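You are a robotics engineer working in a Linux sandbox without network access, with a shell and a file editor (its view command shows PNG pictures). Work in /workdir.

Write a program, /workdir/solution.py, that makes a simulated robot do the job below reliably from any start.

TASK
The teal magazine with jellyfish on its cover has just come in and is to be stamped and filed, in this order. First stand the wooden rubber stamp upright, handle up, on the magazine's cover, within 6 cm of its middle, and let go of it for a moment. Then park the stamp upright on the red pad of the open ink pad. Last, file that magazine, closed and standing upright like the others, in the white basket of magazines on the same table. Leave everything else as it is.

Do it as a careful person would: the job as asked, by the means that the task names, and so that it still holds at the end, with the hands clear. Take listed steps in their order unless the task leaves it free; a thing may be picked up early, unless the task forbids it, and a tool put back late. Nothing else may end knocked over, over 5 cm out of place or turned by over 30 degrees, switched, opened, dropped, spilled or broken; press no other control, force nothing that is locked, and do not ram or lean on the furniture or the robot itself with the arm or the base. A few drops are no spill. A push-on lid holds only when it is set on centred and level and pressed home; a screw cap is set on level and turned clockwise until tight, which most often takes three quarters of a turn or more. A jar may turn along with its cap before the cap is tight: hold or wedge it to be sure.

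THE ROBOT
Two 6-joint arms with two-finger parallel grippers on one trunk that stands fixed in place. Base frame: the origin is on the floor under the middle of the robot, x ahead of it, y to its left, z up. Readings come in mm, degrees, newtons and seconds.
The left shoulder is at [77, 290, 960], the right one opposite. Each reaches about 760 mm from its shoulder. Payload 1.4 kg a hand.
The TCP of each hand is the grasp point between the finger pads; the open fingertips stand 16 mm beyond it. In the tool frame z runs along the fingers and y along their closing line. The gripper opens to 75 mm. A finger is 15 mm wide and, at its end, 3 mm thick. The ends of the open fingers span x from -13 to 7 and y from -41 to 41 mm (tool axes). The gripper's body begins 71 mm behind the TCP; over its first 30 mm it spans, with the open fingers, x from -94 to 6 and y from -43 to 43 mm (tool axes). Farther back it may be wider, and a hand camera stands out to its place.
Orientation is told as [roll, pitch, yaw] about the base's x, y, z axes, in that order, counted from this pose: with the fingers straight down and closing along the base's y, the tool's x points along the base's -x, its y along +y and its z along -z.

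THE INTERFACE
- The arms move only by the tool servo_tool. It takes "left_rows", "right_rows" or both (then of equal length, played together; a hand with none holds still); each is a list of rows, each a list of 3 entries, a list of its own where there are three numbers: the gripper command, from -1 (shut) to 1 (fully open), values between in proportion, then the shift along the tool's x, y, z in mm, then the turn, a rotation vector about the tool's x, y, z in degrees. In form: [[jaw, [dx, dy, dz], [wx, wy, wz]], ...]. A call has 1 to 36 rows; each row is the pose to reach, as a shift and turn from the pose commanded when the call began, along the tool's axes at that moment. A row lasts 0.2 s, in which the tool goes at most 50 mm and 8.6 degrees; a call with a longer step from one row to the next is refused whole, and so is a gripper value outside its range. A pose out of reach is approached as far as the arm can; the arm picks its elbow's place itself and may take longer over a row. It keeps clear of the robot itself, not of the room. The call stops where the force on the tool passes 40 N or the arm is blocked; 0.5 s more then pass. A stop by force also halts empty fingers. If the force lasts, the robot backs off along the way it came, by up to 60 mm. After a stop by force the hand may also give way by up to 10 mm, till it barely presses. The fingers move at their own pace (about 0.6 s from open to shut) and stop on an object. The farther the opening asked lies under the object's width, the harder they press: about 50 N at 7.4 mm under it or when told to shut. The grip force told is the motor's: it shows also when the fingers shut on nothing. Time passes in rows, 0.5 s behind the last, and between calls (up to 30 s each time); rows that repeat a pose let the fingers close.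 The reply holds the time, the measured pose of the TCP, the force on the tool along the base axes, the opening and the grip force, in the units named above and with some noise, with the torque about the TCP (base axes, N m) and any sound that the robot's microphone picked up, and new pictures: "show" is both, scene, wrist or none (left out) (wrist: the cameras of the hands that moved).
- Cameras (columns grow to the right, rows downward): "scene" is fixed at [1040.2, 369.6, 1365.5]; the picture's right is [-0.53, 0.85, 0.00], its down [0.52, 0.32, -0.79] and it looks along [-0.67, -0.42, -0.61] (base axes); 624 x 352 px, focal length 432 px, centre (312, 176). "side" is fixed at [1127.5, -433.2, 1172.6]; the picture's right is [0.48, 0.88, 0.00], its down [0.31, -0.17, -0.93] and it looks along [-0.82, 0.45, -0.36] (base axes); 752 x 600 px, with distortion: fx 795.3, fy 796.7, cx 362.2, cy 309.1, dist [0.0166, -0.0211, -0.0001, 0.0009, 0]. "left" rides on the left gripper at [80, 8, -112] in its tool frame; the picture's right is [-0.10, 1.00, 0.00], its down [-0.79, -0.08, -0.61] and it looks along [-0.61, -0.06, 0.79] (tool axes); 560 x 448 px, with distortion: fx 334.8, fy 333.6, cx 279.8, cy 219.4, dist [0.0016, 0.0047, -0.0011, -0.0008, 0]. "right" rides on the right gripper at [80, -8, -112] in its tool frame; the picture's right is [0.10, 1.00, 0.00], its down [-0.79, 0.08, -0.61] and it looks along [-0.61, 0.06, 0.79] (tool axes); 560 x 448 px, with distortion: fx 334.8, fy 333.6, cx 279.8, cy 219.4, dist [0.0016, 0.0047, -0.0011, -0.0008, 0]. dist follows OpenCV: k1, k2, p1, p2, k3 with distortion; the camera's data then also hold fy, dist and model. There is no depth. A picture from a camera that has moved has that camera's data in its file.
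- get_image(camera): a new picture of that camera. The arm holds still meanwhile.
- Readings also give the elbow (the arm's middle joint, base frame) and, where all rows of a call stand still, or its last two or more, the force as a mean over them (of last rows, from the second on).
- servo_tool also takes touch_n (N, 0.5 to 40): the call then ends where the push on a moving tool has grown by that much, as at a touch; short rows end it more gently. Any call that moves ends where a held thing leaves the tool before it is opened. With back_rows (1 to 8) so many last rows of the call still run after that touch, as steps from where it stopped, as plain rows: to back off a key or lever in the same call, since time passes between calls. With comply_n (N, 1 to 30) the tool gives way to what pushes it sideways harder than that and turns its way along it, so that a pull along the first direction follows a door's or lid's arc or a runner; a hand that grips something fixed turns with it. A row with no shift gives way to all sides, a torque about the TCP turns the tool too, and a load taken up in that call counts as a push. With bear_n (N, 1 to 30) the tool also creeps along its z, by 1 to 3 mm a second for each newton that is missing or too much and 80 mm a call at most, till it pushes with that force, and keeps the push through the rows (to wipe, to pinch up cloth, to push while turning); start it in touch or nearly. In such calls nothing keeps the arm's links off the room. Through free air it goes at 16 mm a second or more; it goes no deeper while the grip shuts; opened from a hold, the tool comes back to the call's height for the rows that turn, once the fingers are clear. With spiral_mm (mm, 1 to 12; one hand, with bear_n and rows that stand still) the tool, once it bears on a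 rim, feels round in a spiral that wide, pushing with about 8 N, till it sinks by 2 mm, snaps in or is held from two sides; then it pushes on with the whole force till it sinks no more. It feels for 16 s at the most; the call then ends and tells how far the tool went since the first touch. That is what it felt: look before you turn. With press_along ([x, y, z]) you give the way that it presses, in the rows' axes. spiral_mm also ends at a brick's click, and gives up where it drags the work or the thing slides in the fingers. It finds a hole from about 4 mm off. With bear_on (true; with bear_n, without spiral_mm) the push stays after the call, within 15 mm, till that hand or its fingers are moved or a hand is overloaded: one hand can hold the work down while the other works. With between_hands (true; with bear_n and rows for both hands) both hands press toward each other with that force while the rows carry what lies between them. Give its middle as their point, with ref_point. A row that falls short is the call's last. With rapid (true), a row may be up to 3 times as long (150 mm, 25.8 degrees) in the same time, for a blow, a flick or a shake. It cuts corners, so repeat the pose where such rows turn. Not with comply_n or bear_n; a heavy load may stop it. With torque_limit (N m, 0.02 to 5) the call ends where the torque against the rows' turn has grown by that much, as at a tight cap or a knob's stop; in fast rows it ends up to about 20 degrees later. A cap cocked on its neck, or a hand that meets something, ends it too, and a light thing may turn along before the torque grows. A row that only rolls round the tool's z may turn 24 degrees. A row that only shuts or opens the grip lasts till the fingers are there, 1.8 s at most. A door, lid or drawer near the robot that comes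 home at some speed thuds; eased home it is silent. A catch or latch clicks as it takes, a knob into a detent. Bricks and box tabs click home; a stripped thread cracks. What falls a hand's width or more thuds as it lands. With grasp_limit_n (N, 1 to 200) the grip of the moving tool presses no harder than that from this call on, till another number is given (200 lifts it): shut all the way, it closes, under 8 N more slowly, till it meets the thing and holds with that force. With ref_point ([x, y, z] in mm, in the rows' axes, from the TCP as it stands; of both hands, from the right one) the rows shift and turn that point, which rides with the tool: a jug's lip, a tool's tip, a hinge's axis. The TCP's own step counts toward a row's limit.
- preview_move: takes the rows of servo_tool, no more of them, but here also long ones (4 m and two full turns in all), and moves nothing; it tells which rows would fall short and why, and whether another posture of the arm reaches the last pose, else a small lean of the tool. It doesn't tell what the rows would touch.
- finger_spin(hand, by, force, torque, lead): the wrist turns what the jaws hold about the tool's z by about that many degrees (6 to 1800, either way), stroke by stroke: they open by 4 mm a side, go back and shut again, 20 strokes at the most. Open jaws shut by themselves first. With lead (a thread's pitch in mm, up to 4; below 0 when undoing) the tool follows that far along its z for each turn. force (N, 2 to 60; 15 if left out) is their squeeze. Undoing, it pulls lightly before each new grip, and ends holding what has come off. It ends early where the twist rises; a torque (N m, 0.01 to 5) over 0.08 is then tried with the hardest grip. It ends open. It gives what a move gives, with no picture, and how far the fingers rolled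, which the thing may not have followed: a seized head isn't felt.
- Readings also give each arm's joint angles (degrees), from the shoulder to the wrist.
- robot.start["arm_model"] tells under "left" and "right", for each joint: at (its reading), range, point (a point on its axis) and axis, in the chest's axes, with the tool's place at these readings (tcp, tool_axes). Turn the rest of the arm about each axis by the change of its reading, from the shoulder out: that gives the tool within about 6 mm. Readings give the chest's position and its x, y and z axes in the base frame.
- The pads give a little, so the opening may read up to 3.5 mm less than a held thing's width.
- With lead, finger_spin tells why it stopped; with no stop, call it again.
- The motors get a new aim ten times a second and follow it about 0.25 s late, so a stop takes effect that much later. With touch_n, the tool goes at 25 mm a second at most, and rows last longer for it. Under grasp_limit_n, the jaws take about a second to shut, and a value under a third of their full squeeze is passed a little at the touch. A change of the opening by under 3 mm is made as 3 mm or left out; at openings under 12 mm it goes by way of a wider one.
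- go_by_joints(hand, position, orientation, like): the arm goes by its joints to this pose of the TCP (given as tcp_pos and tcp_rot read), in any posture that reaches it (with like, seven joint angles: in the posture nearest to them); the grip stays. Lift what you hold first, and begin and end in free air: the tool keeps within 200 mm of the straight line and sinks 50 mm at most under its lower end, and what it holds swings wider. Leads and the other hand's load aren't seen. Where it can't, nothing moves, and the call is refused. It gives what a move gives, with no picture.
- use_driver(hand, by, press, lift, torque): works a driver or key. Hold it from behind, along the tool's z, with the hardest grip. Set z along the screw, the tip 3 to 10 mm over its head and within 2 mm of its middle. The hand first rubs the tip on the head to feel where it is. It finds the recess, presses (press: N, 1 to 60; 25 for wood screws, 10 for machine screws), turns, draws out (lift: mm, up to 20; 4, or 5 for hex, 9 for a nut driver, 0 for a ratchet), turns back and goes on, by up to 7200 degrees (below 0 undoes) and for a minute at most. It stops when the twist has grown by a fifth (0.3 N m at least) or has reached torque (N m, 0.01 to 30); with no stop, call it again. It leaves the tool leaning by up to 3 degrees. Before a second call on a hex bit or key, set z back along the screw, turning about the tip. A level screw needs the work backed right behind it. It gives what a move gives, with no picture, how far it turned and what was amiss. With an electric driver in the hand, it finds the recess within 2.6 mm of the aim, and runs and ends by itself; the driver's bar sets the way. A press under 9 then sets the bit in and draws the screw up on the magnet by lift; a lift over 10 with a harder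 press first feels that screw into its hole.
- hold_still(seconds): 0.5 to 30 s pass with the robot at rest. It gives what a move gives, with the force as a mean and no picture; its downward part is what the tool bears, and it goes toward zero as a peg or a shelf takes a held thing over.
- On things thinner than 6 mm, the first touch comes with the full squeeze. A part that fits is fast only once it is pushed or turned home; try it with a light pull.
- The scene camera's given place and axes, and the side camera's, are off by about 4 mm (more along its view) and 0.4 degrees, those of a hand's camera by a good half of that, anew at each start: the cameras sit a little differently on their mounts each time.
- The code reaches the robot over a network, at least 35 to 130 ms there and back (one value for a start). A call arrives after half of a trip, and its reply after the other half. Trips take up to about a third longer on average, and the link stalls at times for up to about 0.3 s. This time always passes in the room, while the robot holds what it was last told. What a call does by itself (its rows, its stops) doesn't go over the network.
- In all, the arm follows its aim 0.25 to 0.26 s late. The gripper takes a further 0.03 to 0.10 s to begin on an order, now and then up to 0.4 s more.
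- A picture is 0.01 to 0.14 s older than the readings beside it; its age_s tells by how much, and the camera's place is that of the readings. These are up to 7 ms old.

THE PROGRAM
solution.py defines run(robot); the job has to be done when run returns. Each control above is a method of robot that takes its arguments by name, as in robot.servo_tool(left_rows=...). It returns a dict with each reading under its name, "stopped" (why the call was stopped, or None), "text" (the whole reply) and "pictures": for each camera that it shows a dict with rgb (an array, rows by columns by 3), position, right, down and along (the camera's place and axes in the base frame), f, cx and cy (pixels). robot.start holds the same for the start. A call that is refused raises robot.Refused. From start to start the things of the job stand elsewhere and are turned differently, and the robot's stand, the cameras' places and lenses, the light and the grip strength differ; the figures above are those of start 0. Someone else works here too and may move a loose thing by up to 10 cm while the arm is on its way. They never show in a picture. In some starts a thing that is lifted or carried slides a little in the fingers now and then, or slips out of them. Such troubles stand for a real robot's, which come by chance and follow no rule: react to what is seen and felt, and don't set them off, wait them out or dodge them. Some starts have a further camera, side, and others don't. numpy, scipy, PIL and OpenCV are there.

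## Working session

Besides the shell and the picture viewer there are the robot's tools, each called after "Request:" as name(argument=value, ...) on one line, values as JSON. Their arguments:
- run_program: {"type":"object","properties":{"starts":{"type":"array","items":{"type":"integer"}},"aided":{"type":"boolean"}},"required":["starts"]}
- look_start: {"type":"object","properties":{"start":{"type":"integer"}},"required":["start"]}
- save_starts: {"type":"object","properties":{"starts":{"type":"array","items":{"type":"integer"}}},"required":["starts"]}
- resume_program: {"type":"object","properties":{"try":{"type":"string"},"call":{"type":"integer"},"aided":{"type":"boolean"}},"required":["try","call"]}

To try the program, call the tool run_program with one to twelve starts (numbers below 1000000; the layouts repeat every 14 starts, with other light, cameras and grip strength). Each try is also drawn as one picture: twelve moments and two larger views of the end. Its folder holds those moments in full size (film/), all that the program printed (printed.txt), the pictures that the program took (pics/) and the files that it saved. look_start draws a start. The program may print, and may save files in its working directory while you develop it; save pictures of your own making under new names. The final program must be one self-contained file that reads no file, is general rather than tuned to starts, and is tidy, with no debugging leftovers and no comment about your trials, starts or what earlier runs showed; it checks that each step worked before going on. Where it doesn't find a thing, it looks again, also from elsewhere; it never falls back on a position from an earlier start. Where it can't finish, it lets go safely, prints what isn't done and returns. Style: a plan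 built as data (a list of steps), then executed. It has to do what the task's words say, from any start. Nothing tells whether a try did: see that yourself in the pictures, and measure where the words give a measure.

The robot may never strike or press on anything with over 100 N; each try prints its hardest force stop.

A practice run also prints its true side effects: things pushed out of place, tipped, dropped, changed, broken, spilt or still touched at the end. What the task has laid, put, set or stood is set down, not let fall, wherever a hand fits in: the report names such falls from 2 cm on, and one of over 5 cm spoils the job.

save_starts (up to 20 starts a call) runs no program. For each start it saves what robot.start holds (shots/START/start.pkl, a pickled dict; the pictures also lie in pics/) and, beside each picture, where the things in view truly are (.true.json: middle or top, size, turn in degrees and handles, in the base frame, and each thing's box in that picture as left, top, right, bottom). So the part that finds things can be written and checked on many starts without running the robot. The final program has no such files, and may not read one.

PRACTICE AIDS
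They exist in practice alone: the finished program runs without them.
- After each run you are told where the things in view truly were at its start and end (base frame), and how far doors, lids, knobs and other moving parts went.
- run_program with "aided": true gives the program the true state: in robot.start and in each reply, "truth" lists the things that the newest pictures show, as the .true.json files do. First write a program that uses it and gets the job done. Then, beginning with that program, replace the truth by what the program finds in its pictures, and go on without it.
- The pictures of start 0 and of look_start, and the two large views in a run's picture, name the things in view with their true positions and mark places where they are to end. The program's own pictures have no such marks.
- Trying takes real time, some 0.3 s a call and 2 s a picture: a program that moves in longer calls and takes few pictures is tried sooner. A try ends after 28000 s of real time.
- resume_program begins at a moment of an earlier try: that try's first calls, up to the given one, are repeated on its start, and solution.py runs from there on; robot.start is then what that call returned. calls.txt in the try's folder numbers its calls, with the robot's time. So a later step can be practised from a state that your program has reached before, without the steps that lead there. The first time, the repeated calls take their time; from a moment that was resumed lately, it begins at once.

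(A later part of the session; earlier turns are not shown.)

```bash
cd /workdir && cat dev/p3_vision.py
```

```text
# ---------------------------------------------------------------- pictures

class View:
    """A picture with its camera's data, and for each thing a map of how much a pixel looks like it."""

    def __init__(self, camera, picture, casts):
        self.camera = camera
        axes = np.transpose([picture["right"], picture["down"], picture["along"]])
        self.told = pose(spin(turn_of(axes)), picture["position"])
        self.focal = np.array([picture["f"], picture.get("fy", picture["f"])])
        self.centre = np.array([picture["cx"], picture["cy"]])
        self.lens = picture.get("dist", np.zeros(5))
        self.size = np.array(picture["rgb"].shape[1::-1])
        logs = np.log(cv2.GaussianBlur(picture["rgb"].astype(np.float32), (0, 0), 0.7) + 10)
        cast = casts.setdefault(camera, np.median((logs - logs[..., 1:2]).reshape(-1, 3), 0))
        r, g, b = np.moveaxis(logs - cast, -1, 0)
        teal = np.clip(np.minimum(g - r, b - r) / 0.25, 0, 1)
        white = np.clip(2 - np.hypot(b - r - 0.03, g - r + 0.02) / 0.08, 0, 1)
        red = np.clip((r - g - 0.8 * abs(g - b) - 0.1) / 0.55, 0, 1)
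        wood = np.clip(np.minimum(r - g - 0.04, g - b) / 0.22, 0, 1)
        self.colours = {"magazine": teal, "basket": np.ones_like(g), "tray": teal, "pad": red, "stamp": wood}
        self.maps = {
            "magazine": [1.6 * np.clip(b - r, 0, 0.7), -0.7 * g, 0.35 * g],
            "basket": [1.5 * b + 2 * np.clip(b + r - 2 * g, -0.1, 0.06), white],
            "tray": [np.clip(g - r, 0, 0.18) * 2 + np.clip(b - r, 0, 0.18) * 2],
            "pad": [red],
            "stamp": [wood],
        }

    def pixels(self, points):
        """Where points in the camera's frame are seen."""
        flat = points[..., :2] / np.maximum(points[..., 2:], 1)
        x, y = np.moveaxis(np.clip(flat, -2, 2), -1, 0)
        k1, k2, p1, p2, k3 = self.lens
        r2 = np.minimum(x * x + y * y, 2)
        radial = 1 + r2 * (k1 + r2 * (k2 + r2 * k3))
        bent = np.stack([2 * p1 * x * y + p2 * (r2 + 2 * x * x),
                         2 * p2 * x * y + p1 * (r2 + 2 * y * y)], -1)
        return (flat * radial[..., None] + bent) * self.focal + self.centre

    def holds(self, pixels, border=3):
        return np.all((pixels > border) & (pixels < self.size - 1 - border), -1)


def sample(image, pixels):
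    """An image's values at pixels given as an array of any shape."""
    flat = pixels.reshape(-1, 2).astype(np.float32)
    rows = np.pad(flat, ((0, 1024 - len(flat) % 1024), (0, 0))).reshape(-1, 1024, 2)
    values = cv2.remap(image, rows, None, cv2.INTER_LINEAR, borderMode=cv2.BORDER_REPLICATE)
    return values.ravel()[:len(flat)].reshape(pixels.shape[:-1])


def contrast(maps, pixels, reach, is_tube):
    """How much the best of the maps falls outward across an outline.  For a tube: how much
    the first map falls to both sides, where the second tells that the colour is right."""
    if not is_tube:
        return np.max([sample(image, pixels - reach) - sample(image, pixels + reach) for image in maps], 0)
    inner, middle, outer = (sample(maps[0], pixels + k * reach) for k in (-1, 0, 1))
    return (middle - (inner + outer) / 2 - 0.45 * abs(inner - outer)) * sample(maps[1], pixels)


def outline(shape, view, seen_from):
    """Points along a shape's silhouette, in its own frame, and their outward normals in the picture."""
    hulls, points, normals = [], [], []
    for part in shape.parts:
        ahead = place(seen_from, part)
        eye = inverse(seen_from)[:3, 3]
        axis = unit(part.mean(0) - eye)
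        across = unit(np.cross(axis, [0.36, 0.48, 0.8]))
        rays = (part - eye) / np.maximum((part - eye) @ axis, 1)[:, None]
        flat = rays @ np.transpose([across, np.cross(axis, across)])
        corners = part[cv2.convexHull(flat.astype(np.float32), returnPoints=False)[:, 0]]
        corners = np.vstack([corners, corners[:1]])
        along = np.r_[0, np.cumsum(norm(np.diff(corners, axis=0)))]
        marks = np.arange(shape.spacing / 2, along[-1], shape.spacing)
        here, onward = (np.transpose([np.interp(at, along, c) for c in corners.T])
                        for at in (marks, marks + 0.5))
        pixels = view.pixels(place(seen_from, here))
        normal = unit((view.pixels(place(seen_from, onward)) - pixels) @ [[0, -1], [1, 0]])
        inward = view.pixels(place(seen_from, here + 0.01 * (part.mean(0) - here))) - pixels
        hulls.append(cv2.convexHull(view.pixels(ahead).astype(np.float32)))
        points.append(here)
        normals.append(normal * -np.sign(np.sum(normal * inward, -1, keepdims=True)))
    for i, here in enumerate(points):
        pixels = view.pixels(place(seen_from, here))
        free = [all(cv2.pointPolygonTest(hull, tuple(pixel), True) < 0
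                    for hull in hulls[:i] + hulls[i + 1:]) for pixel in pixels]
        points[i], normals[i] = here[free], normals[i][free]
    return np.vstack(points), np.vstack(normals)


# ---------------------------------------------------------------- the estimate

def spread(shift, angle):
    return np.array([shift] * 3 + [angle] * 3, float)


def level_spread(shift, angle):
    """The uncertainty of a thing that lies flat on its support."""
    return np.array([shift, shift, 0.4, 0.1, 0.1, angle])


Marks = namedtuple("Marks", "name points normals scale")     # scale: pixels per mm


class World:
    """A Kalman filter over the things' poses and the errors of cameras and joints.

    Each block of its state is a small correction: to a thing's anchor (a pose over the
    table, or in the hand that holds it), to a camera's place, to an arm's joint readings,
    and ("play") to a hand's pose in its present posture.
    """

    PLAY = spread(2.5, 0.35)

    def __init__(self, start):
        self.links = {side: Linkage(start, side) for side in SIDES}
        priors = {"table": np.array([3.0]), "scene": spread(5, 0.4)}
        priors.update({name: np.zeros(6) for name in SHAPES})
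        for side in SIDES:
            priors.update({side + " mount": spread(2.5, 0.3), side + " joints": spread(3, 3),
                           side + " play": self.PLAY})
        ends = np.cumsum([len(prior) for prior in priors.values()])
        self.block = {key: slice(end - len(priors[key]), end) for key, end in zip(priors, ends)}
        self.state = np.zeros(ends[-1])
        self.cov = np.diag(np.concatenate(list(priors.values())) ** 2)
        self.anchor, self.holder, self.casts = {}, {}, {}
        self.q, self.told, self.opening = {}, {}, {}
        self.random = np.random.default_rng(0)
        self.take_readings(start)
        self.mount = {side: inverse(self.told[side]) @ self.view(side, start).told for side in SIDES}
        for side in SIDES:
            self.expect_small_shifts(side)

    # -- the robot

    def take_readings(self, reply):
        for side in SIDES:
            if side + "_tcp_pos" not in reply:
                continue
            turned = Rotation.from_euler("xyz", reply[side + "_tcp_rot"], degrees=True).as_matrix()
            told = pose(turned @ DOWN, reply[side + "_tcp_pos"])
            if side in self.told:
                moved = norm(between(self.told[side], told) * [1, 1, 1, 4, 4, 4])
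                self.fade(side + " play", np.exp(-moved / 200), self.PLAY)
            self.told[side], self.opening[side] = told, reply[side + "_width"]
            self.q[side] = np.array(reply[side + "_joint angles"])[self.links[side].used]

    def expect_small_shifts(self, side):
        """The joints' errors turn the hand by degrees but shift it by millimetres only."""
        rates = self.rates(lambda state: self.hand(side, state)[..., :3, 3])
        gain = self.cov @ rates.T @ np.linalg.inv(rates @ self.cov @ rates.T + 10 ** 2 * np.eye(3))
        self.cov = self.cov - gain @ rates @ self.cov

    def part(self, key, state=None):
        return (self.state if state is None else state)[..., self.block[key]]

    def hand(self, side, state=None):
        """The true pose of a hand."""
        links, q = self.links[side], self.q[side]
        error = links.forward(q + self.part(side + " joints", state)) @ inverse(links.forward(q))
        return nudged(error @ self.told[side], self.part(side + " play", state))

    def arm_balls(self, side):
        joints = self.q[side] + self.part(side + " joints")
        return np.vstack([carried(self.hand(side), hand_balls(self.opening[side])),
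                          self.links[side].balls(joints)])

    def view(self, camera, reply):
        return View(camera, reply["pictures"][camera], self.casts)

    def eye(self, view, state=None):
        """The true pose of a picture's camera."""
        side = view.camera
        if side not in SIDES:
            return nudged(view.told, self.part(side, state))
        return self.hand(side, state) @ nudged(self.mount[side], self.part(side + " mount", state))

    # -- the things

    def table(self, state=None):
        return TABLE + self.part("table", state)

    def at(self, name, state=None):
        """The pose of a thing."""
        own = nudged(self.anchor[name], self.part(name, state))
        if name in self.holder:
            return self.hand(self.holder[name], state) @ own
        return shifted(own, self.table(state) * Z)

    def put(self, name, where, uncertainty, holder=None):
        """Start a thing's estimate anew, at rest or in a hand."""
        self.holder.pop(name, None)
        if holder:
            self.holder[name] = holder
        self.anchor[name] = (inverse(self.hand(holder)) @ where if holder
                             else shifted(where, -self.table() * Z))
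        self.fade(name, 0, uncertainty)

    def fade(self, key, kept, uncertainty):
        """Keep only a share of what is known about a block; the rest is uncertain again."""
        block = self.block[key]
        self.state[block] *= kept
        self.cov[block] *= kept
        self.cov[:, block] *= kept
        self.loosen(key, np.sqrt(1 - kept ** 2) * uncertainty)

    def loosen(self, key, uncertainty):
        self.cov[self.block[key], self.block[key]] += np.diag(uncertainty ** 2)

    def allow_slip(self, name, times=1):
        """A held thing may have slid, and turned about the TCP."""
        own = nudged(self.anchor[name], self.part(name))
        twists = np.eye(6)
        twists[3:, :3] = np.radians(np.cross(np.eye(3), own[:3, 3]))
        twists *= times * HOLDS[name].slip[:, None]
        self.cov[self.block[name], self.block[name]] += twists.T @ twists

    def support(self, points):
        """The height of the surface that a small thing would stand on at these points."""
        height = np.zeros(points.shape[:-1]) + self.table()
        for name, half_x, half_y, top in SURFACES:
            if name in self.anchor and name not in self.holder and lean(self.at(name)) < 10:
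                inside = to_rectangle(place(inverse(self.at(name)), points), half_x, half_y) < 0
                height = np.where(inside, self.at(name)[2, 3] + top, height)
        return height

    def distance(self, points, without=()):
        """The distance from points to the nearest of the known things."""
        out = np.full(points.shape[:-1], 1e3)
        for name in self.anchor:
            if name not in without:
                out = np.minimum(out, SHAPES[name].solid(place(inverse(self.at(name)), points)))
        return out

    def saved(self):
        return self.state.copy(), self.cov.copy(), dict(self.anchor), dict(self.holder)

    def restore(self, saved):
        self.state, self.cov, self.anchor, self.holder = (item.copy() for item in saved)

    # -- fitting pictures

    def rates(self, function):
        """The derivative of a function of the state; its last axis runs along the state."""
        values = function(self.state + np.vstack([np.zeros(len(self.state)), 0.05 * np.eye(len(self.state))]))
        return np.moveaxis(values[1:] - values[0], 0, -1) / 0.05

    def project(self, view, name, points, state=None):
        return view.pixels(place(inverse(self.eye(view, state)) @ self.at(name, state), points))

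    def unscreened(self, eyes, name, points):
        """Which of a thing's points (in the base frame) no other thing hides from the eyes."""
        length, ray = norm(points - eyes), unit(points - eyes)
        gone, nearest = np.full(length.shape, 6.0), np.full(length.shape, 1e3)
        for _ in range(30):
            probes = points - ray * gone[..., None]
            room = self.distance(probes, [name])
            if name == "basket":
                room = np.minimum(room, to_issues(place(inverse(self.at(name)), probes)))
            nearest = np.minimum(nearest, room - np.minimum(0.05 * gone, 3))
            gone = np.minimum(gone + np.maximum(room, 3), length)
        return nearest > 0

    def in_sight(self, view, name, points):
        """Which of a thing's points (in the base frame) no arm and no other thing hides."""
        eye = self.eye(view)[:3, 3]
        balls = np.vstack([self.arm_balls(side) for side in SIDES]) - [*eye, 0]
        balls = balls[norm(balls[:, :3]) > balls[:, 3] + 25]
        along = unit(points - eye) @ balls[:, :3].T
        aside = np.sqrt(np.maximum(norm(balls[:, :3]) ** 2 - along ** 2, 0))
        hidden = (along > 0) & (along < norm(points - eye)[:, None] + 3) & (aside < balls[:, 3] + 3)
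        return ~hidden.any(1) & self.unscreened(eye, name, points)

    def marks(self, view, name):
        """The part of a thing's outline that should show in a picture."""
        seen_from = inverse(self.eye(view)) @ self.at(name)
        points, normals = outline(SHAPES[name], view, seen_from)
        ahead = place(seen_from, points)
        keep = (ahead[:, 2] > 40) & view.holds(view.pixels(ahead))
        if name in FLAT:
            keep &= -unit(ahead) @ seen_from[:3, 2] > 0.25
        keep &= self.in_sight(view, name, place(self.at(name), points))
        return Marks(name, points[keep], normals[keep], view.focal[0] / ahead[keep, 2])

    def coarse_score(self, view, marks, pixels, blur):
        """How well each of several placings of an outline meets a blurred picture."""
        tube = SHAPES[marks.name].tube
        maps = [cv2.GaussianBlur(image, (0, 0), blur) for image in view.maps[marks.name]]
        reach = marks.normals * np.hypot(0.8 * tube * marks.scale, 1.7 * blur)[..., None]
        return np.clip(contrast(maps, pixels, reach, tube), -0.05, 0.2 if tube else 0.5)

    def search(self, view, names):
        """Move the state, within its uncertainty, to where the outlines meet the picture best."""
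        marks = [self.marks(view, name) for name in names]
        pixels = [self.project(view, m.name, m.points) for m in marks]
        rates = [self.rates(lambda s, m=m: self.project(view, m.name, m.points, s)) for m in marks]
        values, vectors = np.linalg.eigh(self.cov)
        root = vectors * np.sqrt(np.maximum(values, 0))
        moves = np.vstack(rates).reshape(-1, len(root)) @ root
        if not len(moves):
            return
        _, sizes, ways = np.linalg.svd(moves / np.sqrt(len(moves) / 2), full_matrices=False)
        if sizes[0] < 1.5:
            return
        basis = root @ ways[sizes > 0.7].T
        tries, width = self.random.normal(size=(2500, basis.shape[1])), 1.0
        tries[0] = 0
        for blur in np.geomspace(np.clip(sizes[0] / 4, 1, 5), 1, 5):
            score = -0.15 * np.sum(tries ** 2, 1)
            for m, where, rate in zip(marks, pixels, rates):
                moved = where + np.moveaxis(rate @ basis @ tries.T, -1, 0)
                score += np.sum(self.coarse_score(view, m, moved, blur) * view.holds(moved), 1)
            best, width = tries[np.argsort(-score)[:25]], width * 0.42
            tries = np.vstack([best, np.repeat(best, 40, 0)
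                               + width * self.random.normal(size=(1000, basis.shape[1]))])
        self.state = self.state + basis @ best[0]

    def edges(self, view, marks, span):
        """For each mark, how far outward its edge lies (pixels), and whether there is one."""
        tube = SHAPES[marks.name].tube
        pixels = self.project(view, marks.name, marks.points)
        steps = np.linspace(-1, 1, 25) * (span * np.maximum(1, marks.scale / 1.5))[:, None]
        reach = marks.normals * np.maximum(1.5, (0.8 * tube or 1.0) * marks.scale)[:, None]
        strength = np.mean([contrast(view.maps[marks.name],
                                     (pixels + aside * marks.normals[:, ::-1] * [1, -1])[:, None]
                                     + steps[..., None] * marks.normals[:, None], reach[:, None], tube)
                            for aside in (-1.5, 0, 1.5)], 0)
        rows, peak = np.arange(len(pixels)), np.argmax(strength, 1)
        inner = np.clip(peak, 1, 23)
        a, b, c = (strength[rows, inner + k] for k in (-1, 0, 1))
        finer = np.clip((a - c) / np.minimum(2 * (a - 2 * b + c), -1e-6), -1, 1)
        offset = steps[rows, inner] + finer * (steps[:, 1] - steps[:, 0])
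        return offset, (peak == inner) & (b > (0.07 if tube else 0.15))

    def fit(self, view, names):
        """Update the estimate with a picture.  Gives, for each thing, how many of its marks
        should show and what share of them was met."""
        prior, shares = self.state, {}
        self.search(view, names)
        for span in (6, 5, 4, 3, 3, 3):
            weighted = [np.zeros((0, len(prior) + 1))]
            for name in names:
                marks = self.marks(view, name)
                offset, found = self.edges(view, marks, span)
                noise = np.hypot(0.5, (1.2 if SHAPES[name].tube else 0.5) * marks.scale)
                swell = np.clip(np.median(offset[found]), -1, 1) if found.any() else 0
                miss = (offset - swell) / noise
                shares[name] = (len(found), np.sum(found & (abs(miss) < np.maximum(2.2, 1.7 / noise))) / max(len(found), 1))
                rates = self.rates(lambda state: self.project(view, name, marks.points, state))
                rates = np.einsum("mi,mik->mk", marks.normals, rates)
                weight = found / (2.5 * noise) / np.hypot(1, miss * 3 / span)
                rows = np.column_stack([rates, offset + rates @ (self.state - prior)]) * weight[:, None]
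                # Blur swells or shrinks a whole outline by about a pixel: that tells little.
                common = unit(weight)
                weighted.append(rows - (1 - 1 / np.hypot(1, norm(weight))) * np.outer(common, common @ rows))
            rows, misses = np.hsplit(np.vstack(weighted), [-1])
            cov = np.linalg.solve(np.eye(len(prior)) + self.cov @ rows.T @ rows, self.cov)
            self.state = prior + cov @ rows.T @ misses[:, 0]
        self.cov = (cov + cov.T) / 2
        return shares

    def observe(self, view):
        """Use a picture for the things that are where they were.  Gives the names of those
        that were seen, and of those that should have been but were not."""
        names = [name for name in SHAPES if name in self.anchor]
        before, missing = self.saved(), set()
        while names:
            shares = self.fit(view, names)
            worst = min(names, key=lambda name: shares[name][1] - ENOUGH[name] if shares[name][0] else 1)
            count, share = shares[worst]
            if not count or share >= ENOUGH[worst]:
                return {name for name in names if shares[name][0] >= FEWEST}, missing
            if count >= FEWEST:
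                missing.add(worst)
            names.remove(worst)
            self.restore(before)
        return set(), missing

    def guesses(self, view, name, rest, yaws, near, radius):
        """The likeliest few poses of a thing that rests in one way within a radius of a point."""
        shape, seen_from = SHAPES[name], inverse(self.eye(view))
        step = 7 if shape.radius < 60 else 10
        x, y = combinations(np.arange(280 + shape.radius, 780, step), np.arange(-580, 580, step))
        spots = np.stack([x, y, 0 * x + self.table()], -1)
        spots = spots[norm(spots[:, :2] - near[:2]) < radius]
        if name == "stamp":
            spots[:, 2] = self.support(spots)
        middle = place(rest, shape.parts[-1]).mean(0)
        inside = place(seen_from, spots[:, None] + middle + circle(0.5 * shape.radius, 0))
        pixels = view.pixels(inside)
        shown = view.holds(pixels) & (inside[..., 2] > 60)
        colour = np.sum(sample(view.colours[name], pixels) * shown, 1) / np.maximum(shown.sum(1), 1)
        spots, scored = spots[colour > 0.3], []
        for yaw in yaws if len(spots) else []:
            poses = pose(turn(Z, yaw), spots) @ rest
            points, tangent = self.ring(view, name, poses[np.argmax(colour[colour > 0.3])])
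            ahead = place(seen_from @ poses, points)
            pixels = view.pixels(ahead)
            onward = view.pixels(place(seen_from @ poses, points + tangent))
            marks = Marks(name, points, unit((onward - pixels) @ [[0, -1], [1, 0]]),
                          view.focal[0] / np.maximum(ahead[..., 2], 60))
            blur = max(1, 0.3 * step * np.median(marks.scale))
            score = self.coarse_score(view, marks, pixels, blur) * view.holds(pixels)
            if name == "tray" and "magazine" in self.anchor:
                lid = self.project(view, "magazine", rectangle(HALF_WIDTH + 8, HALF_HEIGHT + 8, 0))
                score *= sample(cv2.fillConvexPoly(np.ones(view.size[::-1]), lid.astype(np.int32), 0), pixels)
            if name == "basket":
                score *= points[:, 1] < 45      # the issues hide the rest of the rim
            score = score.mean(1)
            scored += [(score[i], poses[i]) for i in np.argsort(-score)[:40]]
        out = []
        for _, guess in sorted(scored, key=lambda pair: -pair[0]):
            if len(out) < 7 and all(norm(between(guess, other)) > 20 + 0.4 * shape.radius for other in out):
                out.append(guess)
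        return out

    def ring(self, view, name, where):
        """At most 50 points of a thing's outline, each with its direction in the thing's frame."""
        seen_from = inverse(self.eye(view)) @ where
        points, normals = outline(SHAPES[name], view, seen_from)
        pick = np.unique(np.linspace(0, len(points) - 1, 50).astype(int))
        points, normals = points[pick], normals[pick]
        ahead = place(seen_from, points)
        slopes = np.stack([view.pixels(ahead + seen_from[:3, i]) - view.pixels(ahead) for i in range(3)], -1)
        if name not in ("stamp", "tray"):
            slopes[..., 2] = 0
        return points, unit((np.linalg.pinv(slopes) @ (normals @ [[0, 1], [-1, 0]])[..., None])[..., 0])

    def find(self, view, name, near=np.zeros(3), radius=np.inf, strictly=False):
        """Seek a thing at rest in a picture; True if it was found."""
        before, best, outcome = self.saved(), 0, None
        for rest, yaws in SHAPES[name].rests:
            fallen = lean(rest) > 0
            for guess in self.guesses(view, name, rest, yaws, near, radius):
                self.put(name, guess, spread(8, 10) if fallen else level_spread(10, 8))
                count, share = self.fit(view, [name])[name]
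                merit = share - 20 / max(count * SHAPES[name].spacing, 1) - 0.1 * (strictly + fallen)
                if count >= 2 * FEWEST and merit > max(best, ENOUGH[name]):
                    self.loosen(name, level_spread(1.5, 150 / SHAPES[name].radius))
                    best, outcome = merit, self.saved()
                self.restore(before)
            if best > 0.62:
                break
        self.restore(outcome or before)
        return outcome is not None


FLAT = ("magazine", "basket", "pad")    # their outlines tell nothing at a grazing angle
FEWEST = 12                             # marks that must show for a thing to count as in view
ENOUGH = {"magazine": 0.58, "basket": 0.6, "tray": 0.5, "pad": 0.65, "stamp": 0.55}
```

```bash
cd /workdir && cat dev/p4_motion.py
```

```text
# ---------------------------------------------------------------- moving

FAST, STEADY, SLOW = (40, 6), (22, 4), (7, 1.5)         # mm and degrees a row, at the most
FRICTION = np.array([0.15, 0.4, 0.2, 0.2, 0.2, 0.2])     # how far each joint trails its aim
SAFE, ROOMY = 10.0, 25.0                                # the least clearance on a way; beyond this none is better
FREELY = np.array([12, 15, 15, 25, 20, 30])             # how widely detours are sought, by joint


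def to_trunk(p):
    return overlap(p[..., 0] - 170, p[..., 2] - 860)


def jaw_for(opening):
    return 2 * opening / FULL_OPENING - 1


def polyline(corners, count):
    """So many points to each leg of a path of joint angles, the first corner left out."""
    t = np.linspace(0, 1, count + 1)[1:, None]
    legs = corners[..., :-1, None, :] * (1 - t) + corners[..., 1:, None, :] * t
    return legs.reshape(corners.shape[:-2] + (-1, 6))


class Arm:
    """Moves one arm in the estimated world.  Its joint angles are the true ones."""

    def __init__(self, robot, world, side):
        self.robot, self.world, self.side, self.links = robot, world, side, world.links[side]
        self.way = np.zeros(6)          # which way each joint moved last
        self.jaw = 1.0

    @property
    def hand(self):
        return self.world.hand(self.side)

    @property
    def joints(self):
        return self.world.q[self.side] + self.world.part(self.side + " joints")

    @property
    def opening(self):
        return self.world.opening[self.side]

    @property
    def held(self):
        return next((name for name, side in self.world.holder.items() if side == self.side), None)

    def grip(self):
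        """The held thing's pose in the hand."""
        return inverse(self.hand) @ self.world.at(self.held)

    def grips(self, name):
        low, high = HOLDS[name].widths
        return low < self.opening < high

    def load(self):
        return carried(self.grip(), SHAPES[self.held].balls) if self.held else np.zeros((0, 4))

    # -- planning

    def clearance(self, q, opening, load=np.zeros((0, 4)), without=(), others=True):
        """How far the arm and its load keep from the things, the table, the trunk and the other arm."""
        own, links = np.vstack([hand_balls(opening), load]), self.links.balls(q)
        balls = np.concatenate([carried(self.links.forward(q), own), links], -2)
        points, radii = balls[..., :3], balls[..., 3]
        room = np.minimum(self.world.distance(points, [self.held, *without]), points[..., 2] - self.world.table())
        room[..., :-7] = np.minimum(room[..., :-7], to_trunk(points[..., :-7, :]) - 10)
        room = (room - radii).min(-1)
        if others:
            other = self.world.arm_balls(SIDES[self.side == "left"])
            gaps = cKDTree(other[:, :3]).query(points[..., ::3, :])[0] - radii[..., ::3]
            room = np.minimum(room, gaps.min(-1) - 70)
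        return room

    def rate(self, poses, opening, others=False, **how):
        """For each pose, the least of its clearance and its joints' margin; far below 0 out of reach."""
        q, reached = self.links.solve(poses)
        value = np.full(reached.shape, -99.0)
        if not reached.any():
            return value
        value[reached] = np.minimum(self.clearance(q[reached], opening, others=others, **how),
                                    2 * self.links.margin(q[reached]))
        return np.minimum(value, ROOMY)

    def route(self, goal):
        """A short path with good clearance from the present joint angles to the goal."""
        start, opening, load = self.joints, self.opening, self.load()
        ends = np.array([start, goal])
        room_at_ends = self.clearance(ends, opening, load)

        def costs(vias, count):
            """For each path its cost, and whether it is safe; near tight ends less room will do."""
            first, last = (np.broadcast_to(end, (len(vias), 1, 6)) for end in ends)
            corners = np.concatenate([first, vias, last], 1)
            paths = polyline(corners, count)
            room, hands = self.clearance(paths, opening, load), self.links.forward(paths)
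            gone = apart(hands[..., None, :, :], self.links.forward(ends))
            lack = np.minimum((room_at_ends + 0.15 * gone).min(-1), ROOMY) - room
            safe = np.all(room > np.minimum((room_at_ends - 3 + 0.1 * gone).min(-1), SAFE), 1)
            length = norm(np.diff(corners, axis=1) / FREELY).sum(1)
            length += norm(np.diff(hands[..., :3, 3], axis=1)).sum(1) / 100
            return np.maximum(lack, 0).max(1), length + 20 * ~safe, safe, paths

        best = np.array([[(2 * start + goal) / 3, (start + 2 * goal) / 3]])
        for number, width in enumerate((1.0, 0.6, 0.35, 0.2, 1.5, 0.7, 0.35, 0.2, 2.0, 1.0, 0.5, 0.25, 0.15, 0)):
            lack, length, safe, paths = costs(best, 24)
            pick = np.argmin(lack + length)
            if safe[pick] and (lack[pick] < {0: 2, 4: 3, 8: 7}.get(number, 0) or not width):
                return paths[pick]
            tries = np.repeat(best, 90 // len(best), 0)
            tries = tries + width * FREELY * (self.world.random.normal(size=(len(tries), 1, 6))
                                              + 0.6 * self.world.random.normal(size=tries.shape))
            tries = np.clip(np.vstack([best, tries]), self.links.low + 5, self.links.high - 5)
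            best = tries[np.argsort(sum(costs(tries, 10)[:2]))[:6]]
        raise Trouble("there is no free way for the %s arm" % self.side)

    # -- acting

    def servo(self, rows, **options):
        reply = self.robot.servo_tool(**{self.side + "_rows": rows}, **options)
        self.world.take_readings(reply)
        return reply

    def set_jaw(self, opening, force=200, rows=4):
        """Open the fingers that wide; 0 shuts them on what is between."""
        self.jaw = jaw_for(opening)
        self.servo([[self.jaw, [0, 0, 0], [0, 0, 0]]] * rows, grasp_limit_n=force)

    def follow(self, path, pace, opening=None):
        """Go through the joint angles of a path, aiming ahead of them by the joints' friction.
        The fingers go to the opening meanwhile, if one is given."""
        jaws = [self.jaw, self.jaw if opening is None else jaw_for(opening)]
        here, offsets = self.world.q[self.side], self.world.part(self.side + " joints")
        if self.held:
            self.world.allow_slip(self.held)
        aims = [here + self.way * FRICTION]
        for reading in path - offsets:
            moves = abs(reading - here) > 0.08
            self.way = np.where(moves, np.sign(reading - here), self.way)
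            here = np.where(moves, reading, here)
            aims.append(here + self.way * FRICTION)
        poses = self.links.forward(np.array(aims))
        steps = between(poses[:-1], poses[1:])
        time = np.r_[0, np.cumsum(np.maximum(norm(steps[:, :3]) / pace[0], norm(steps[:, 3:]) / pace[1]) + 1e-6)]
        for first, last in pairs(np.linspace(0, time[-1], 2 + int(time[-1] / 20))):
            t = np.linspace(0, 1, 3 + int(1.5 * (last - first)))
            eased = first + (last - first) * t * t * (3 - 2 * t)
            poses = self.links.forward(np.transpose([np.interp(eased, time, aim) for aim in np.transpose(aims)]))
            rows = [[float(jaw), p[:3, 3].tolist(), turn_of(p[:3, :3]).tolist()]
                    for jaw, p in zip(np.interp(eased[1:], time[[0, -1]], jaws), inverse(poses[0]) @ poses[1:])]
            self.jaw = rows[-1][0]
            reply = self.servo(rows + rows[-1:])
            if reply["stopped"]:
                raise Trouble("the %s arm was stopped: %s" % (self.side, reply["stopped"]))
            if self.held and not self.grips(self.held):
                raise Trouble("the %s has slipped from the fingers" % self.held)
        if abs(self.world.q[self.side] - here).max() > 5:
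            raise Trouble("the %s arm fell short of its aim" % self.side)

    def glide(self, target, opening=None):
        """Move the hand slowly in a straight line to a pose."""
        poses = nudged(self.hand, np.linspace(0, 1, 13)[1:, None] * between(self.hand, target))
        error = between(self.hand, self.links.forward(self.joints))
        path, reached = self.links.solve(nudged(poses, error), self.joints)
        if not reached.all():
            raise Trouble("the %s arm can't reach there" % self.side)
        self.follow(path, SLOW, opening)

    def settle(self, target):
        """Glide to a pose and correct until the hand has come to rest on it."""
        for _ in range(3):
            if norm(between(self.hand, target) * [1, 1, 1, 1.5, 1.5, 1.5]) < 2.5:
                break
            self.glide(target)

    def travel(self, target, short=0):
        """Take the hand to a pose by a free way, or stop so far short of it."""
        goal, reached = self.links.solve(target)
        if not reached:
            raise Trouble("the %s arm can't reach there" % self.side)
        if apart(self.hand, target) > 1.5 * short:
            path = self.route(goal)
            far = np.flatnonzero(apart(self.links.forward(path), target) >= short)
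            self.follow(path[:far[-1] + 1], STEADY if self.held else FAST)

    def retreat(self):
        """Draw the hand out of a tight place in a straight line, no farther than it needs."""
        back, lengths = -self.hand[:3, 2], np.arange(0, 151, 10)[:, None]
        ways = unit(np.array([back, back * [1, 1, 0], back + Z, Z, Z + 0.15 * Y]))
        poses = shifted(self.hand, lengths[..., None] * ways)
        value = self.rate(poses, self.opening, load=self.load())
        score = 2 * np.minimum.accumulate(value) + np.minimum(value, 20) - lengths / 25
        length, way = np.unravel_index(np.argmax(score), score.shape)
        if length:
            self.glide(poses[length, way])

    def lower(self):
        """Go straight down until the load is on whatever lies under it."""
        poses = shifted(self.hand, -np.arange(0, 400, 3)[:, None] * Z)
        self.glide(poses[np.argmax(self.rate(poses[1:], self.opening, load=self.load()) < -2)])
```

```bash
cd /workdir && cat dev/p5_job.py
```

```text
# ---------------------------------------------------------------- the job

def tilted(azimuth, tilt, roll):
    """A hand's rotation: fingers down, leaning out toward the azimuth, rolled about themselves."""
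    return turn(Z, azimuth) @ turn(Y, -np.asarray(tilt)) @ DOWN @ turn(Z, roll)


def backed(hand, by):
    return hand @ pose(position=-by * Z)


REST = {"left": pose(tilted(20, 30, 0), (310, 390, 1090)),
        "right": pose(tilted(-20, 30, 0), (310, -390, 1090))}
LOOKOUTS = [("right", (420, -60)), ("right", (430, -330)), ("left", (450, 130)), ("right", (600, -150))]
NEARBY = 130.0                          # how far around its place a missing thing is sought first
STAND_OFF = 100.0                       # how far short of its aim an arm stops to look again
KNOB_OPENING, EDGE_OPENING = 46.0, 56.0
EDGE_GRIP = np.transpose([-Y, -Z, X])   # fingers along the magazine's head edge, camera inward

# origin: the thing's pose before; grip: its pose in the hand; way: the hand's poses and openings.
Taking = namedtuple("Taking", "origin grip way")


class Job:
    def __init__(self, robot):
        self.robot, self.world = robot, World(robot.start)
        self.arms = {side: Arm(robot, self.world, side) for side in SIDES}
        self.sure = set()               # things that a hand's camera has seen where they are
        self.doubted = set()            # things that were missed once already
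        self.taking = None

    # -- seeing

    def picture(self, camera):
        return self.world.view(camera, self.robot.get_image(camera=camera))

    def seek(self, view, name, anywhere=False):
        """Find a thing anew in a picture, near its place or anywhere; True if it was found."""
        world = self.world
        if anywhere:
            under = name == "tray" and "magazine" in world.anchor
            return world.find(view, name, *((world.at("magazine")[:3, 3], NEARBY) if under else ()))
        before, old, coarse = world.saved(), world.at(name), view.camera == "scene"
        if not world.find(view, name, old[:3, 3], NEARBY, strictly=coarse):
            return False
        if coarse and apart(old, world.at(name)) < 15:
            world.restore(before)
        else:
            self.sure.discard(name)
        return True

    def study(self, view, wanted, anywhere=False, settled=()):
        """Update the estimate with a picture.  Gives the things that it shows, and those
        that it should show but does not."""
        seen, missing = self.world.observe(view)
        for name in SHAPES:
            lost = name in wanted and (anywhere or name not in self.world.anchor)
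            moved = name in missing and (name in wanted or view.camera == "scene")
            if (lost or moved) and name not in {*seen, *settled, *self.world.holder}:
                seen |= {name} if self.seek(view, name, lost) else set()
        if view.camera in SIDES:
            self.sure |= seen
        return seen, missing - seen

    def look(self, cameras, wanted, anywhere=False):
        """Study a new picture of each camera.  Gives the things seen, and the wanted ones missed."""
        seen, missed = set(), set()
        for camera in cameras:
            shown, missing = self.study(self.picture(camera), wanted, anywhere, seen)
            seen, missed = seen | shown, missed | missing
        return seen, (missed - seen) & set(wanted)

    def sees(self, cameras, name, anywhere=False):
        return name in self.look(cameras, [name], anywhere)[0]

    def confirm(self, cameras, names):
        """Look for things at their places.  Only the first miss counts: a camera may be dazzled."""
        for name in self.look(cameras, names)[1] - self.doubted:
            self.doubted.add(name)
            self.sure.discard(name)
            raise Trouble("the %s is not where it was" % name)

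    def watch(self, arm, points, name=None, distances=(250, 320, 400), normals=(Z,)):
        """Take a hand to a new place from which its camera has a good view of the points,
        square enough to the faces with these normals."""
        azimuth, tilt, roll, distance = combinations(
            range(-60, 91, 15), range(0, 76, 10), range(-60, 61, 30), distances)
        mount, rotation = self.world.mount[arm.side], tilted(azimuth, tilt, roll)
        sight = mount[:3, 3] + distance[:, None] * (mount[:3, :3] @ unit(np.array([0, -0.3, 1])))
        hands = pose(rotation, points.mean(0) - (rotation @ sight[..., None])[..., 0])
        value = arm.rate(hands, FULL_OPENING, others=True, load=arm.load())
        hands, value, distance = (a[value > 10] for a in (hands, value, distance))
        if not len(hands):
            return
        ahead = place(inverse(hands @ mount), points)
        across, down = np.moveaxis(ahead[..., :2] / np.maximum(ahead[..., 2:], 1), -1, 0)
        shown = (abs(across) < 0.75) & (down > -0.6) & (down < np.where(abs(across) < 0.2, 0.2, -0.15))
        shown &= self.world.unscreened((hands @ mount)[:, None, :3, 3], name, points)
        square = np.minimum((unit((hands @ mount)[:, :3, 3] - points.mean(0)) @ np.transpose(normals)).min(1), 0.8)
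        away = apart(arm.hand, hands)
        arm.travel(hands[np.argmax(shown.mean(1) + 1.5 * square + value / 50 - distance / 2000
                                   - away / 3000 - (away < 80))])

    def inspect(self, name, side):
        """Look closely at a thing's place with a hand's camera; True if it is there or nearby."""
        where = self.world.at(name)
        self.sure.discard(name)
        if not side:
            side = "left" if where[1, 3] > 180 and lean(where) < 45 and not self.arms["left"].held else "right"
        points = place(where, np.vstack(SHAPES[name].parts))
        self.watch(self.use_only(side), points[::1 + len(points) // 24], name,
                   normals=[where[:3, 2] if name in FLAT else Z])
        view = self.picture(side)
        if name == "stamp":             # its knob fits at any turn, so all turns are compared
            self.seek(view, name)
        return name in self.study(view, [name])[0]

    def locate(self, name, side=None):
        """Have a hand's camera see a thing at rest: where it was, or else wherever it is."""
        if name in self.world.anchor and (self.inspect(name, side) or self.inspect(name, side)):
            return
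        if self.sees(["scene"], name, anywhere=True) and self.inspect(name, side):
            return
        for other, spot in LOOKOUTS:
            self.watch(self.use_only(other), circle(90, self.world.table()) + [*spot, 0], distances=(330, 400))
            if self.sees([other], name, anywhere=True) and self.inspect(name, side):
                return
        raise Trouble("the %s is nowhere to be seen" % name)

    def make_sure_of(self, *names):
        for name in names:
            if name not in self.sure:
                self.locate(name)

    def survey(self):
        """Find all things, with the first pictures and then with a closer look."""
        if not self.world.anchor:
            for camera in ("scene", "right", "left"):
                self.study(self.world.view(camera, self.robot.start), SHAPES.keys() - self.sure)
            self.sure -= {"pad", "stamp"}
        self.make_sure_of(*SHAPES)

    def all_found(self):
        return self.sure >= SHAPES.keys()

    def rests(self, name, cameras, as_asked):
        """Whether a thing is let go and rests as asked, by the estimate and then by a new look."""
        if name in self.world.holder or not as_asked():
            return False
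        if not self.sees(cameras, name):
            self.locate(name)
        return as_asked()

    # -- handling

    def is_resting(self, side):
        return apart(self.arms[side].hand, REST[side]) < 70

    def use_only(self, side):
        """Get the other arm out of the way, unless it holds something; gives this one."""
        other = self.arms[SIDES[side == "left"]]
        if not other.held and not self.is_resting(other.side):
            other.travel(REST[other.side])
        return self.arms[side]

    def close_in(self, arm, cameras, names, aim, stages):
        """Take the hand through the poses aim(stage), looking on the way and after each of them:
        things may be moved, or slide in the fingers."""
        planned = aim(stages[-1])
        legs = [(functools.partial(arm.travel, short=STAND_OFF), stages[0]), (arm.travel, stages[0])]
        for move, stage in legs + [(arm.settle, stage) for stage in stages[1:]]:
            move(aim(stage))
            self.confirm(cameras, names)
            if apart(planned, aim(stages[-1])) > 30:
                raise Trouble("the %s has shifted" % " or the ".join(names))

    def take(self, arm, name, outside, moves, grip):
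        """Shut the fingers on a thing after these (pose, opening) moves, and lift it."""
        way = [(outside, arm.opening), (arm.hand, arm.opening), *moves]
        self.taking = Taking(self.world.at(name), grip, way)
        self.sure.discard(name)
        self.doubted.discard(name)
        for hand, opening in moves:
            arm.glide(hand, opening)
        arm.set_jaw(0, HOLDS[name].force, rows=7)
        if not arm.grips(name):
            raise Trouble("the fingers did not meet the %s" % name)
        self.world.put(name, arm.hand @ grip, spread(2.5, 2), arm.side)
        arm.glide(shifted(arm.hand, HOLDS[name].lift * Z))
        arm.retreat()

    def let_go(self, arm, opening, where, uncertainty):
        """Open the fingers; the thing is then expected at this pose."""
        self.sure.discard(arm.held)
        self.doubted.discard(arm.held)
        self.world.put(arm.held, where, uncertainty)
        arm.set_jaw(opening, rows=8)

    def put_back(self, arm):
        """Undo the taking of the held thing."""
        slid = self.taking.grip @ inverse(arm.grip())
        (hand, opening), *way_out = [(hand @ slid, opening) for hand, opening in self.taking.way[::-1]]
        arm.travel(shifted(hand, 50 * Z))
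        arm.glide(hand)
        self.let_go(arm, opening, self.taking.origin, level_spread(8, 5))
        for hand, opening in way_out:
            arm.glide(hand, opening)

    def landing(self, name):
        """Where a thing that has left the fingers has most likely come to rest."""
        world, where = self.world, self.world.at(name)
        if name == "stamp":
            foot = where[:3, 3] * [1, 1, 0]
            return pose(turn(Z, heading(where[:3, 0])), foot + world.support(foot[None]) * Z), level_spread(8, 8)
        if norm((where - self.slot(0))[:2, 3]) < 60 and lean(where) > 60:
            return self.slot(0, leaning=FRONT_LEAN + 2), np.array([6, 8, 2, 3, 1, 3])
        return self.taking.origin, level_spread(15, 8)

    def recover(self):
        """After trouble: feel what the hands still hold, and draw them out of tight places."""
        for arm in self.arms.values():
            if arm.held:
                arm.set_jaw(0, HOLDS[arm.held].force, rows=6)
            if arm.held and arm.grips(arm.held):
                self.world.allow_slip(arm.held, times=2)
            elif arm.held:
                self.let_go(arm, 22, *self.landing(arm.held))
            elif arm.jaw < -0.9:
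                arm.set_jaw(KNOB_OPENING)
            arm.retreat()
            if not arm.held and arm.jaw < 1:
                arm.set_jaw(FULL_OPENING)

    def clear_hands(self):
        """Put back what is still held, or else set it down on the spot, and take the hands away."""
        for arm in self.arms.values():
            try:
                if arm.held:
                    self.put_back(arm)
            except Trouble:
                if arm.held:
                    arm.lower()
                    self.let_go(arm, FULL_OPENING, self.world.at(arm.held), spread(10, 10))
                raise
        for side in SIDES:
            self.use_only(side)

    def hands_are_clear(self):
        return not self.world.holder and all(map(self.is_resting, SIDES))

    # -- the stamp

    def stand_on(self, target, arm):
        """The frame in which the stamp is to stand on the magazine, the pad or a free spot of the table."""
        world = self.world
        if target == "table":
            x, y = combinations(range(340, 451, 20), range(-350, 201, 25))
            spots = np.stack([x, y, 0 * x + world.table()], -1)
            room = np.minimum(world.distance(spots + RIM / 2 * Z, ["stamp"]), 120)
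            return pose(position=spots[np.argmax(room - norm(spots[:, :2] - [390, -100]) / 8)])
        where = world.at(target)
        if target == "pad":
            return pose(turn(Z, heading(where[:3, 0])), where[:3, 3] + PAD_TOP * Z)
        nearer = unit((arm.links.points[0] - where[:3, 3]) * [1, 1, 0])
        return pose(position=where[:3, 3] + 30 * nearer + HALF_THICKNESS * Z)

    def rate_knob_grips(self, arm, hands):
        """How good these poses at the knob are, with the ways to them and up from them."""
        value = arm.rate(hands, KNOB_OPENING, without=["stamp"])
        for other in (backed(hands, 25), backed(hands, 50), shifted(hands, 30 * Z)):
            good = value > 0
            value[good] = np.minimum(value[good], arm.rate(other[good], KNOB_OPENING, without=["stamp"]))
        return value

    def choose_knob_grip(self, target):
        """The arm, and its hand's pose in the stamp's frame, that do best both here and at the target."""
        azimuths, best = np.arange(0, 360, 10.0), (-np.inf, None, None)
        tilt, roll, depth, azimuth = (a.reshape(-1, len(azimuths)) for a in combinations(
            range(15, 66, 5), (0, -20, 20, -40, 40, 160, 180, 200), (0, 5, 10), azimuths))
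        grips = pose(tilted(azimuth, tilt, roll), KNOB * Z)
        grips = grips @ pose(position=depth[..., None] * unit(np.array([0.5, 0, -1])))
        misfit = (target == "pad") * np.maximum(abs(wrapped(azimuths - azimuths[:, None], 180)) - 8, 0)
        for arm in self.arms.values():
            here, there = (self.rate_knob_grips(arm, frame @ grips)
                           for frame in (self.world.at("stamp"), self.stand_on(target, arm)))
            there = (np.minimum(there, 18)[:, None] - misfit).max(-1)
            value = np.minimum(here, there) + 0.1 * (here + there) + 2 * (arm.side == "right")
            value -= abs(wrapped(roll, 180)) / 10 + 10 * (roll > 90) + depth / 4 + abs(tilt - 35) / 20
            value[np.minimum(here, there) < 1] = -np.inf
            if value.max() > best[0]:
                best = (value.max(), arm, grips.reshape(-1, 4, 4)[np.argmax(value)])
        return best[1:]

    def take_stamp(self, target):
        world = self.world
        if "stamp" in world.holder:
            return
        self.make_sure_of("tray", target, "stamp")
        for destination in (target, "table"):
            arm, grip = self.choose_knob_grip(destination)
            if arm:
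                break
        else:
            raise Trouble("the fingers have no room at the stamp's knob")

        def aim(by):
            return backed(world.at("stamp") @ grip, by)

        self.use_only(arm.side).set_jaw(KNOB_OPENING)
        self.close_in(arm, [arm.side], ["stamp"], aim, (50, 25, 0))
        arm.settle(aim(0))
        self.take(arm, "stamp", aim(50), [], inverse(arm.hand) @ world.at("stamp"))
        self.confirm([arm.side, "scene"], ["stamp"])

    def set_stamp(self, target):
        """Stand the stamp on the target; if this grip can't, on the table, to be taken anew."""
        world, yaws = self.world, np.arange(0, 360, 4.0)
        arm = self.arms[world.holder["stamp"]]
        self.make_sure_of(target)
        for destination in (target, "table"):
            hands = self.stand_on(destination, arm) @ pose(turn(Z, yaws)) @ inverse(arm.grip())
            misfit = (destination == "pad") * abs(wrapped(yaws, 180))
            value = self.rate_knob_grips(arm, hands) - np.maximum(misfit - 8, 0.2 * misfit)
            if value.max() > 0:
                break
        else:
            return self.put_back(arm)
        turned = turn(Z, yaws[np.argmax(value)])

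        def aim(height):
            return self.stand_on(destination, arm) @ pose(turned, height * Z) @ inverse(arm.grip())

        self.close_in(arm, [arm.side, "scene"], ["stamp", target], aim, (35, 12))
        arm.glide(aim(-3))
        frame = self.stand_on(destination, arm)
        foot = world.at("stamp")[:3, 3] * [1, 1, 0] + frame[2, 3] * Z
        self.let_go(arm, KNOB_OPENING + 8, pose(frame[:3, :3] @ turned, foot), level_spread(4, 5))
        arm.glide(backed(arm.hand, 50))
        arm.set_jaw(FULL_OPENING)

    def stamp_stands_on(self, target):
        def as_asked():
            own = inverse(self.world.at(target)) @ self.world.at("stamp")
            if target == "magazine":
                return lean(own) < 10 and norm(own[:2, 3]) < 52 and abs(own[2, 3] - HALF_THICKNESS) < 8
            foot = place(own, rectangle(STAMP_X, STAMP_Y, 0))
            return lean(own) < 10 and to_rectangle(foot, PAD_X, PAD_Y).max() < 1

        side = min(SIDES, key=lambda side: norm((self.world.hand(side) - self.world.at("stamp"))[:3, 3]))
        return self.rests("stamp", [side, "scene"], as_asked)

    # -- the magazine

    def slot(self, height, skew=0.0, leaning=8.0):
        """The magazine's pose before the filed issues, its foot so high over the basket's floor;
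        skew turns it in its own plane."""
        rotation, sine = turn(X, 90 - leaning) @ turn(Z, skew), np.sin(np.radians(skew))
        foot = [1 + 25 * sine, FRONT_FOOT - 12 + 0.1 * height, BASKET_FLOOR + height + HALF_WIDTH * abs(sine)]
        return self.world.at("basket") @ pose(rotation, foot + rotation @ Y * HALF_HEIGHT)

    def tipped(self, angle):
        """The magazine's pose when its spine is raised and it rests on the tray's far rim."""
        lying = self.world.at("magazine")
        rim = place(inverse(lying) @ self.world.at("tray"), np.array([[RIM_X - 5, 0, RIM]]))[0]
        pivot = pose(position=[min(rim[0], HALF_WIDTH), 0, -HALF_THICKNESS])
        return lying @ pivot @ pose(turn(Y, angle)) @ inverse(pivot)

    def choose_edge_grip(self, arm):
        """The hand's pose in the magazine's frame, open and shut, and the angle between the two."""
        inward, inset, swing, pitch, bank, sink = combinations(
            (30, 40, 50), (18, 24, 30), (0, -10, -20), range(14, 35, 4), (0, 6), (0, 5, 10))
        point = np.stack([inward - HALF_WIDTH, HALF_HEIGHT - inset, 0 * inward], -1)
        shut = pose(turn(Z, swing) @ EDGE_GRIP, point)
        opened = pose(turn(X, bank) @ turn(Y, pitch) @ shut[:, :3, :3], point - sink[:, None] * Z)
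        lying = self.world.at("magazine")
        away = -(lying @ shut)[:, :3, 2]
        value = np.min([arm.rate(shifted(lying @ opened, by * away), EDGE_OPENING) for by in (0, 20, 45, 70)]
                       + [arm.rate(hand, 24.0, without=["magazine"]) for hand in
                          (self.tipped(pitch) @ shut, self.slot(0) @ shut, self.slot(125) @ shut)], 0)
        score = np.minimum(value, 12) + value / 10 - pitch / 8 - bank / 4 + inward / 15 + inset / 4 - swing / 10
        best = np.argmax(score)
        if value[best] < 1:
            raise Trouble("the fingers have no room at the magazine's edge")
        return opened[best], shut[best], pitch[best]

    def take_magazine(self):
        world = self.world
        if "magazine" in world.holder:
            return
        self.make_sure_of("tray")
        self.locate("basket", "left")
        self.locate("magazine", "left")
        if lean(world.at("magazine")) > 10:
            raise Trouble("the magazine does not lie flat")
        arm = self.use_only("left")
        opened, shut, pitch = self.choose_edge_grip(arm)

        def aim(by):
            return shifted(world.at("magazine") @ opened, -by * (world.at("magazine") @ shut)[:3, 2])

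        arm.set_jaw(EDGE_OPENING)
        self.close_in(arm, ["left", "scene"], ["magazine"], aim, (70, 45))
        arm.settle(aim(0))
        halfway = nudged(opened, between(opened, shut) * [1, 1, 1, 0.5, 0.5, 0.5])
        moves = [(self.tipped(pitch / 2) @ halfway, 30), (shifted(self.tipped(pitch) @ shut, 12 * Z), 14)]
        self.take(arm, "magazine", aim(70), moves, inverse(shut))
        self.confirm(["scene"], ["magazine"])

    def choose_skew(self, arm):
        """The least skew with which the arm can lower the magazine, however it has turned in the fingers."""
        skews = np.arange(-24, 25, 2.0)
        hands = np.array([[self.slot(height, skew) for skew in skews] for height in (0, 45, 130)])
        value = arm.rate(hands @ inverse(arm.grip()), 24.0).min(0)
        best = np.argmax(np.minimum(value, 4) - abs(skews) / 4)
        return skews[best] if value[best] > 0 else None

    def file_magazine(self):
        """Lower the magazine before the filed issues; if this grip can't, put it back, to be taken anew."""
        world, arm = self.world, self.arms["left"]
        self.make_sure_of("basket")
        if self.choose_skew(arm) is None:
            return self.put_back(arm)

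        def aim(height):
            return self.slot(height, self.choose_skew(arm) or 0) @ inverse(arm.grip())

        self.use_only("left").travel(aim(130), short=STAND_OFF)
        points = np.vstack([place(self.slot(60), rectangle(HALF_WIDTH, HALF_HEIGHT, 8)),
                            place(world.at("basket"), rectangle(RIM_X, 30, RIM + 5) - 60 * Y)])
        self.watch(self.arms["right"], points, "magazine", (420, 480, 540), [self.slot(60)[:3, 2], Z])
        self.close_in(arm, ["right", "scene"], ["magazine", "basket"], aim, (130, 122, 45))
        arm.settle(aim(-1))
        self.let_go(arm, 22, *self.landing("magazine"))
        arm.glide(shifted(arm.hand, 75 * self.slot(0, leaning=FRONT_LEAN - 3)[:3, 1] - 10 * X))

    def magazine_is_filed(self):
        def as_asked():
            own = inverse(self.world.at("basket")) @ self.world.at("magazine")
            return (own[2, 1] > 0.88 and abs(own[0, 3]) < 25 and abs(own[1, 3]) < RIM_Y
                    and own[2, 3] < BASKET_FLOOR + HALF_HEIGHT + 10)

        return self.rests("magazine", ["right", "scene"], as_asked)


# ---------------------------------------------------------------- the plan
# A check or an action is a method of Job, followed by its arguments.

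Step = namedtuple("Step", "goal check actions")
PLAN = [
    Step("find the things", (Job.all_found,), [(Job.survey,)]),
    Step("stand the stamp on the magazine's cover", (Job.stamp_stands_on, "magazine"),
         [(Job.take_stamp, "magazine"), (Job.set_stamp, "magazine")]),
    Step("park the stamp on the ink pad", (Job.stamp_stands_on, "pad"),
         [(Job.take_stamp, "pad"), (Job.set_stamp, "pad")]),
    Step("file the magazine in the white basket", (Job.magazine_is_filed,),
         [(Job.take_magazine,), (Job.file_magazine,)]),
    Step("see that the stamp is still parked", (Job.stamp_stands_on, "pad"),
         [(Job.take_stamp, "pad"), (Job.set_stamp, "pad")]),
    Step("take the hands clear", (Job.hands_are_clear,), [(Job.clear_hands,)]),
]
TRIES = 7


def attempt(job, step, troubled=False):
    """Carry out a step until its check passes, beginning anew after trouble; False if it never does."""
    def call(method, *arguments):
        return method(job, *arguments)

    for actions in [step.actions] * TRIES + [[]]:
        try:
            if troubled:
                job.recover()
            troubled = False
            if call(*step.check):
                return True
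            for action in actions:
                call(*action)
        except (Trouble, job.robot.Refused) as trouble:
            print("Trouble in trying to %s: %s." % (step.goal, trouble))
            troubled = True
    return False


def run(robot):
    job = Job(robot)
    for number, step in enumerate(PLAN):
        if not attempt(job, step):
            cleared = step is not PLAN[-1] and attempt(job, PLAN[-1], troubled=True)
            print("Not done: %s." % "; ".join(left.goal for left in PLAN[number:len(PLAN) - cleared]))
            return
```

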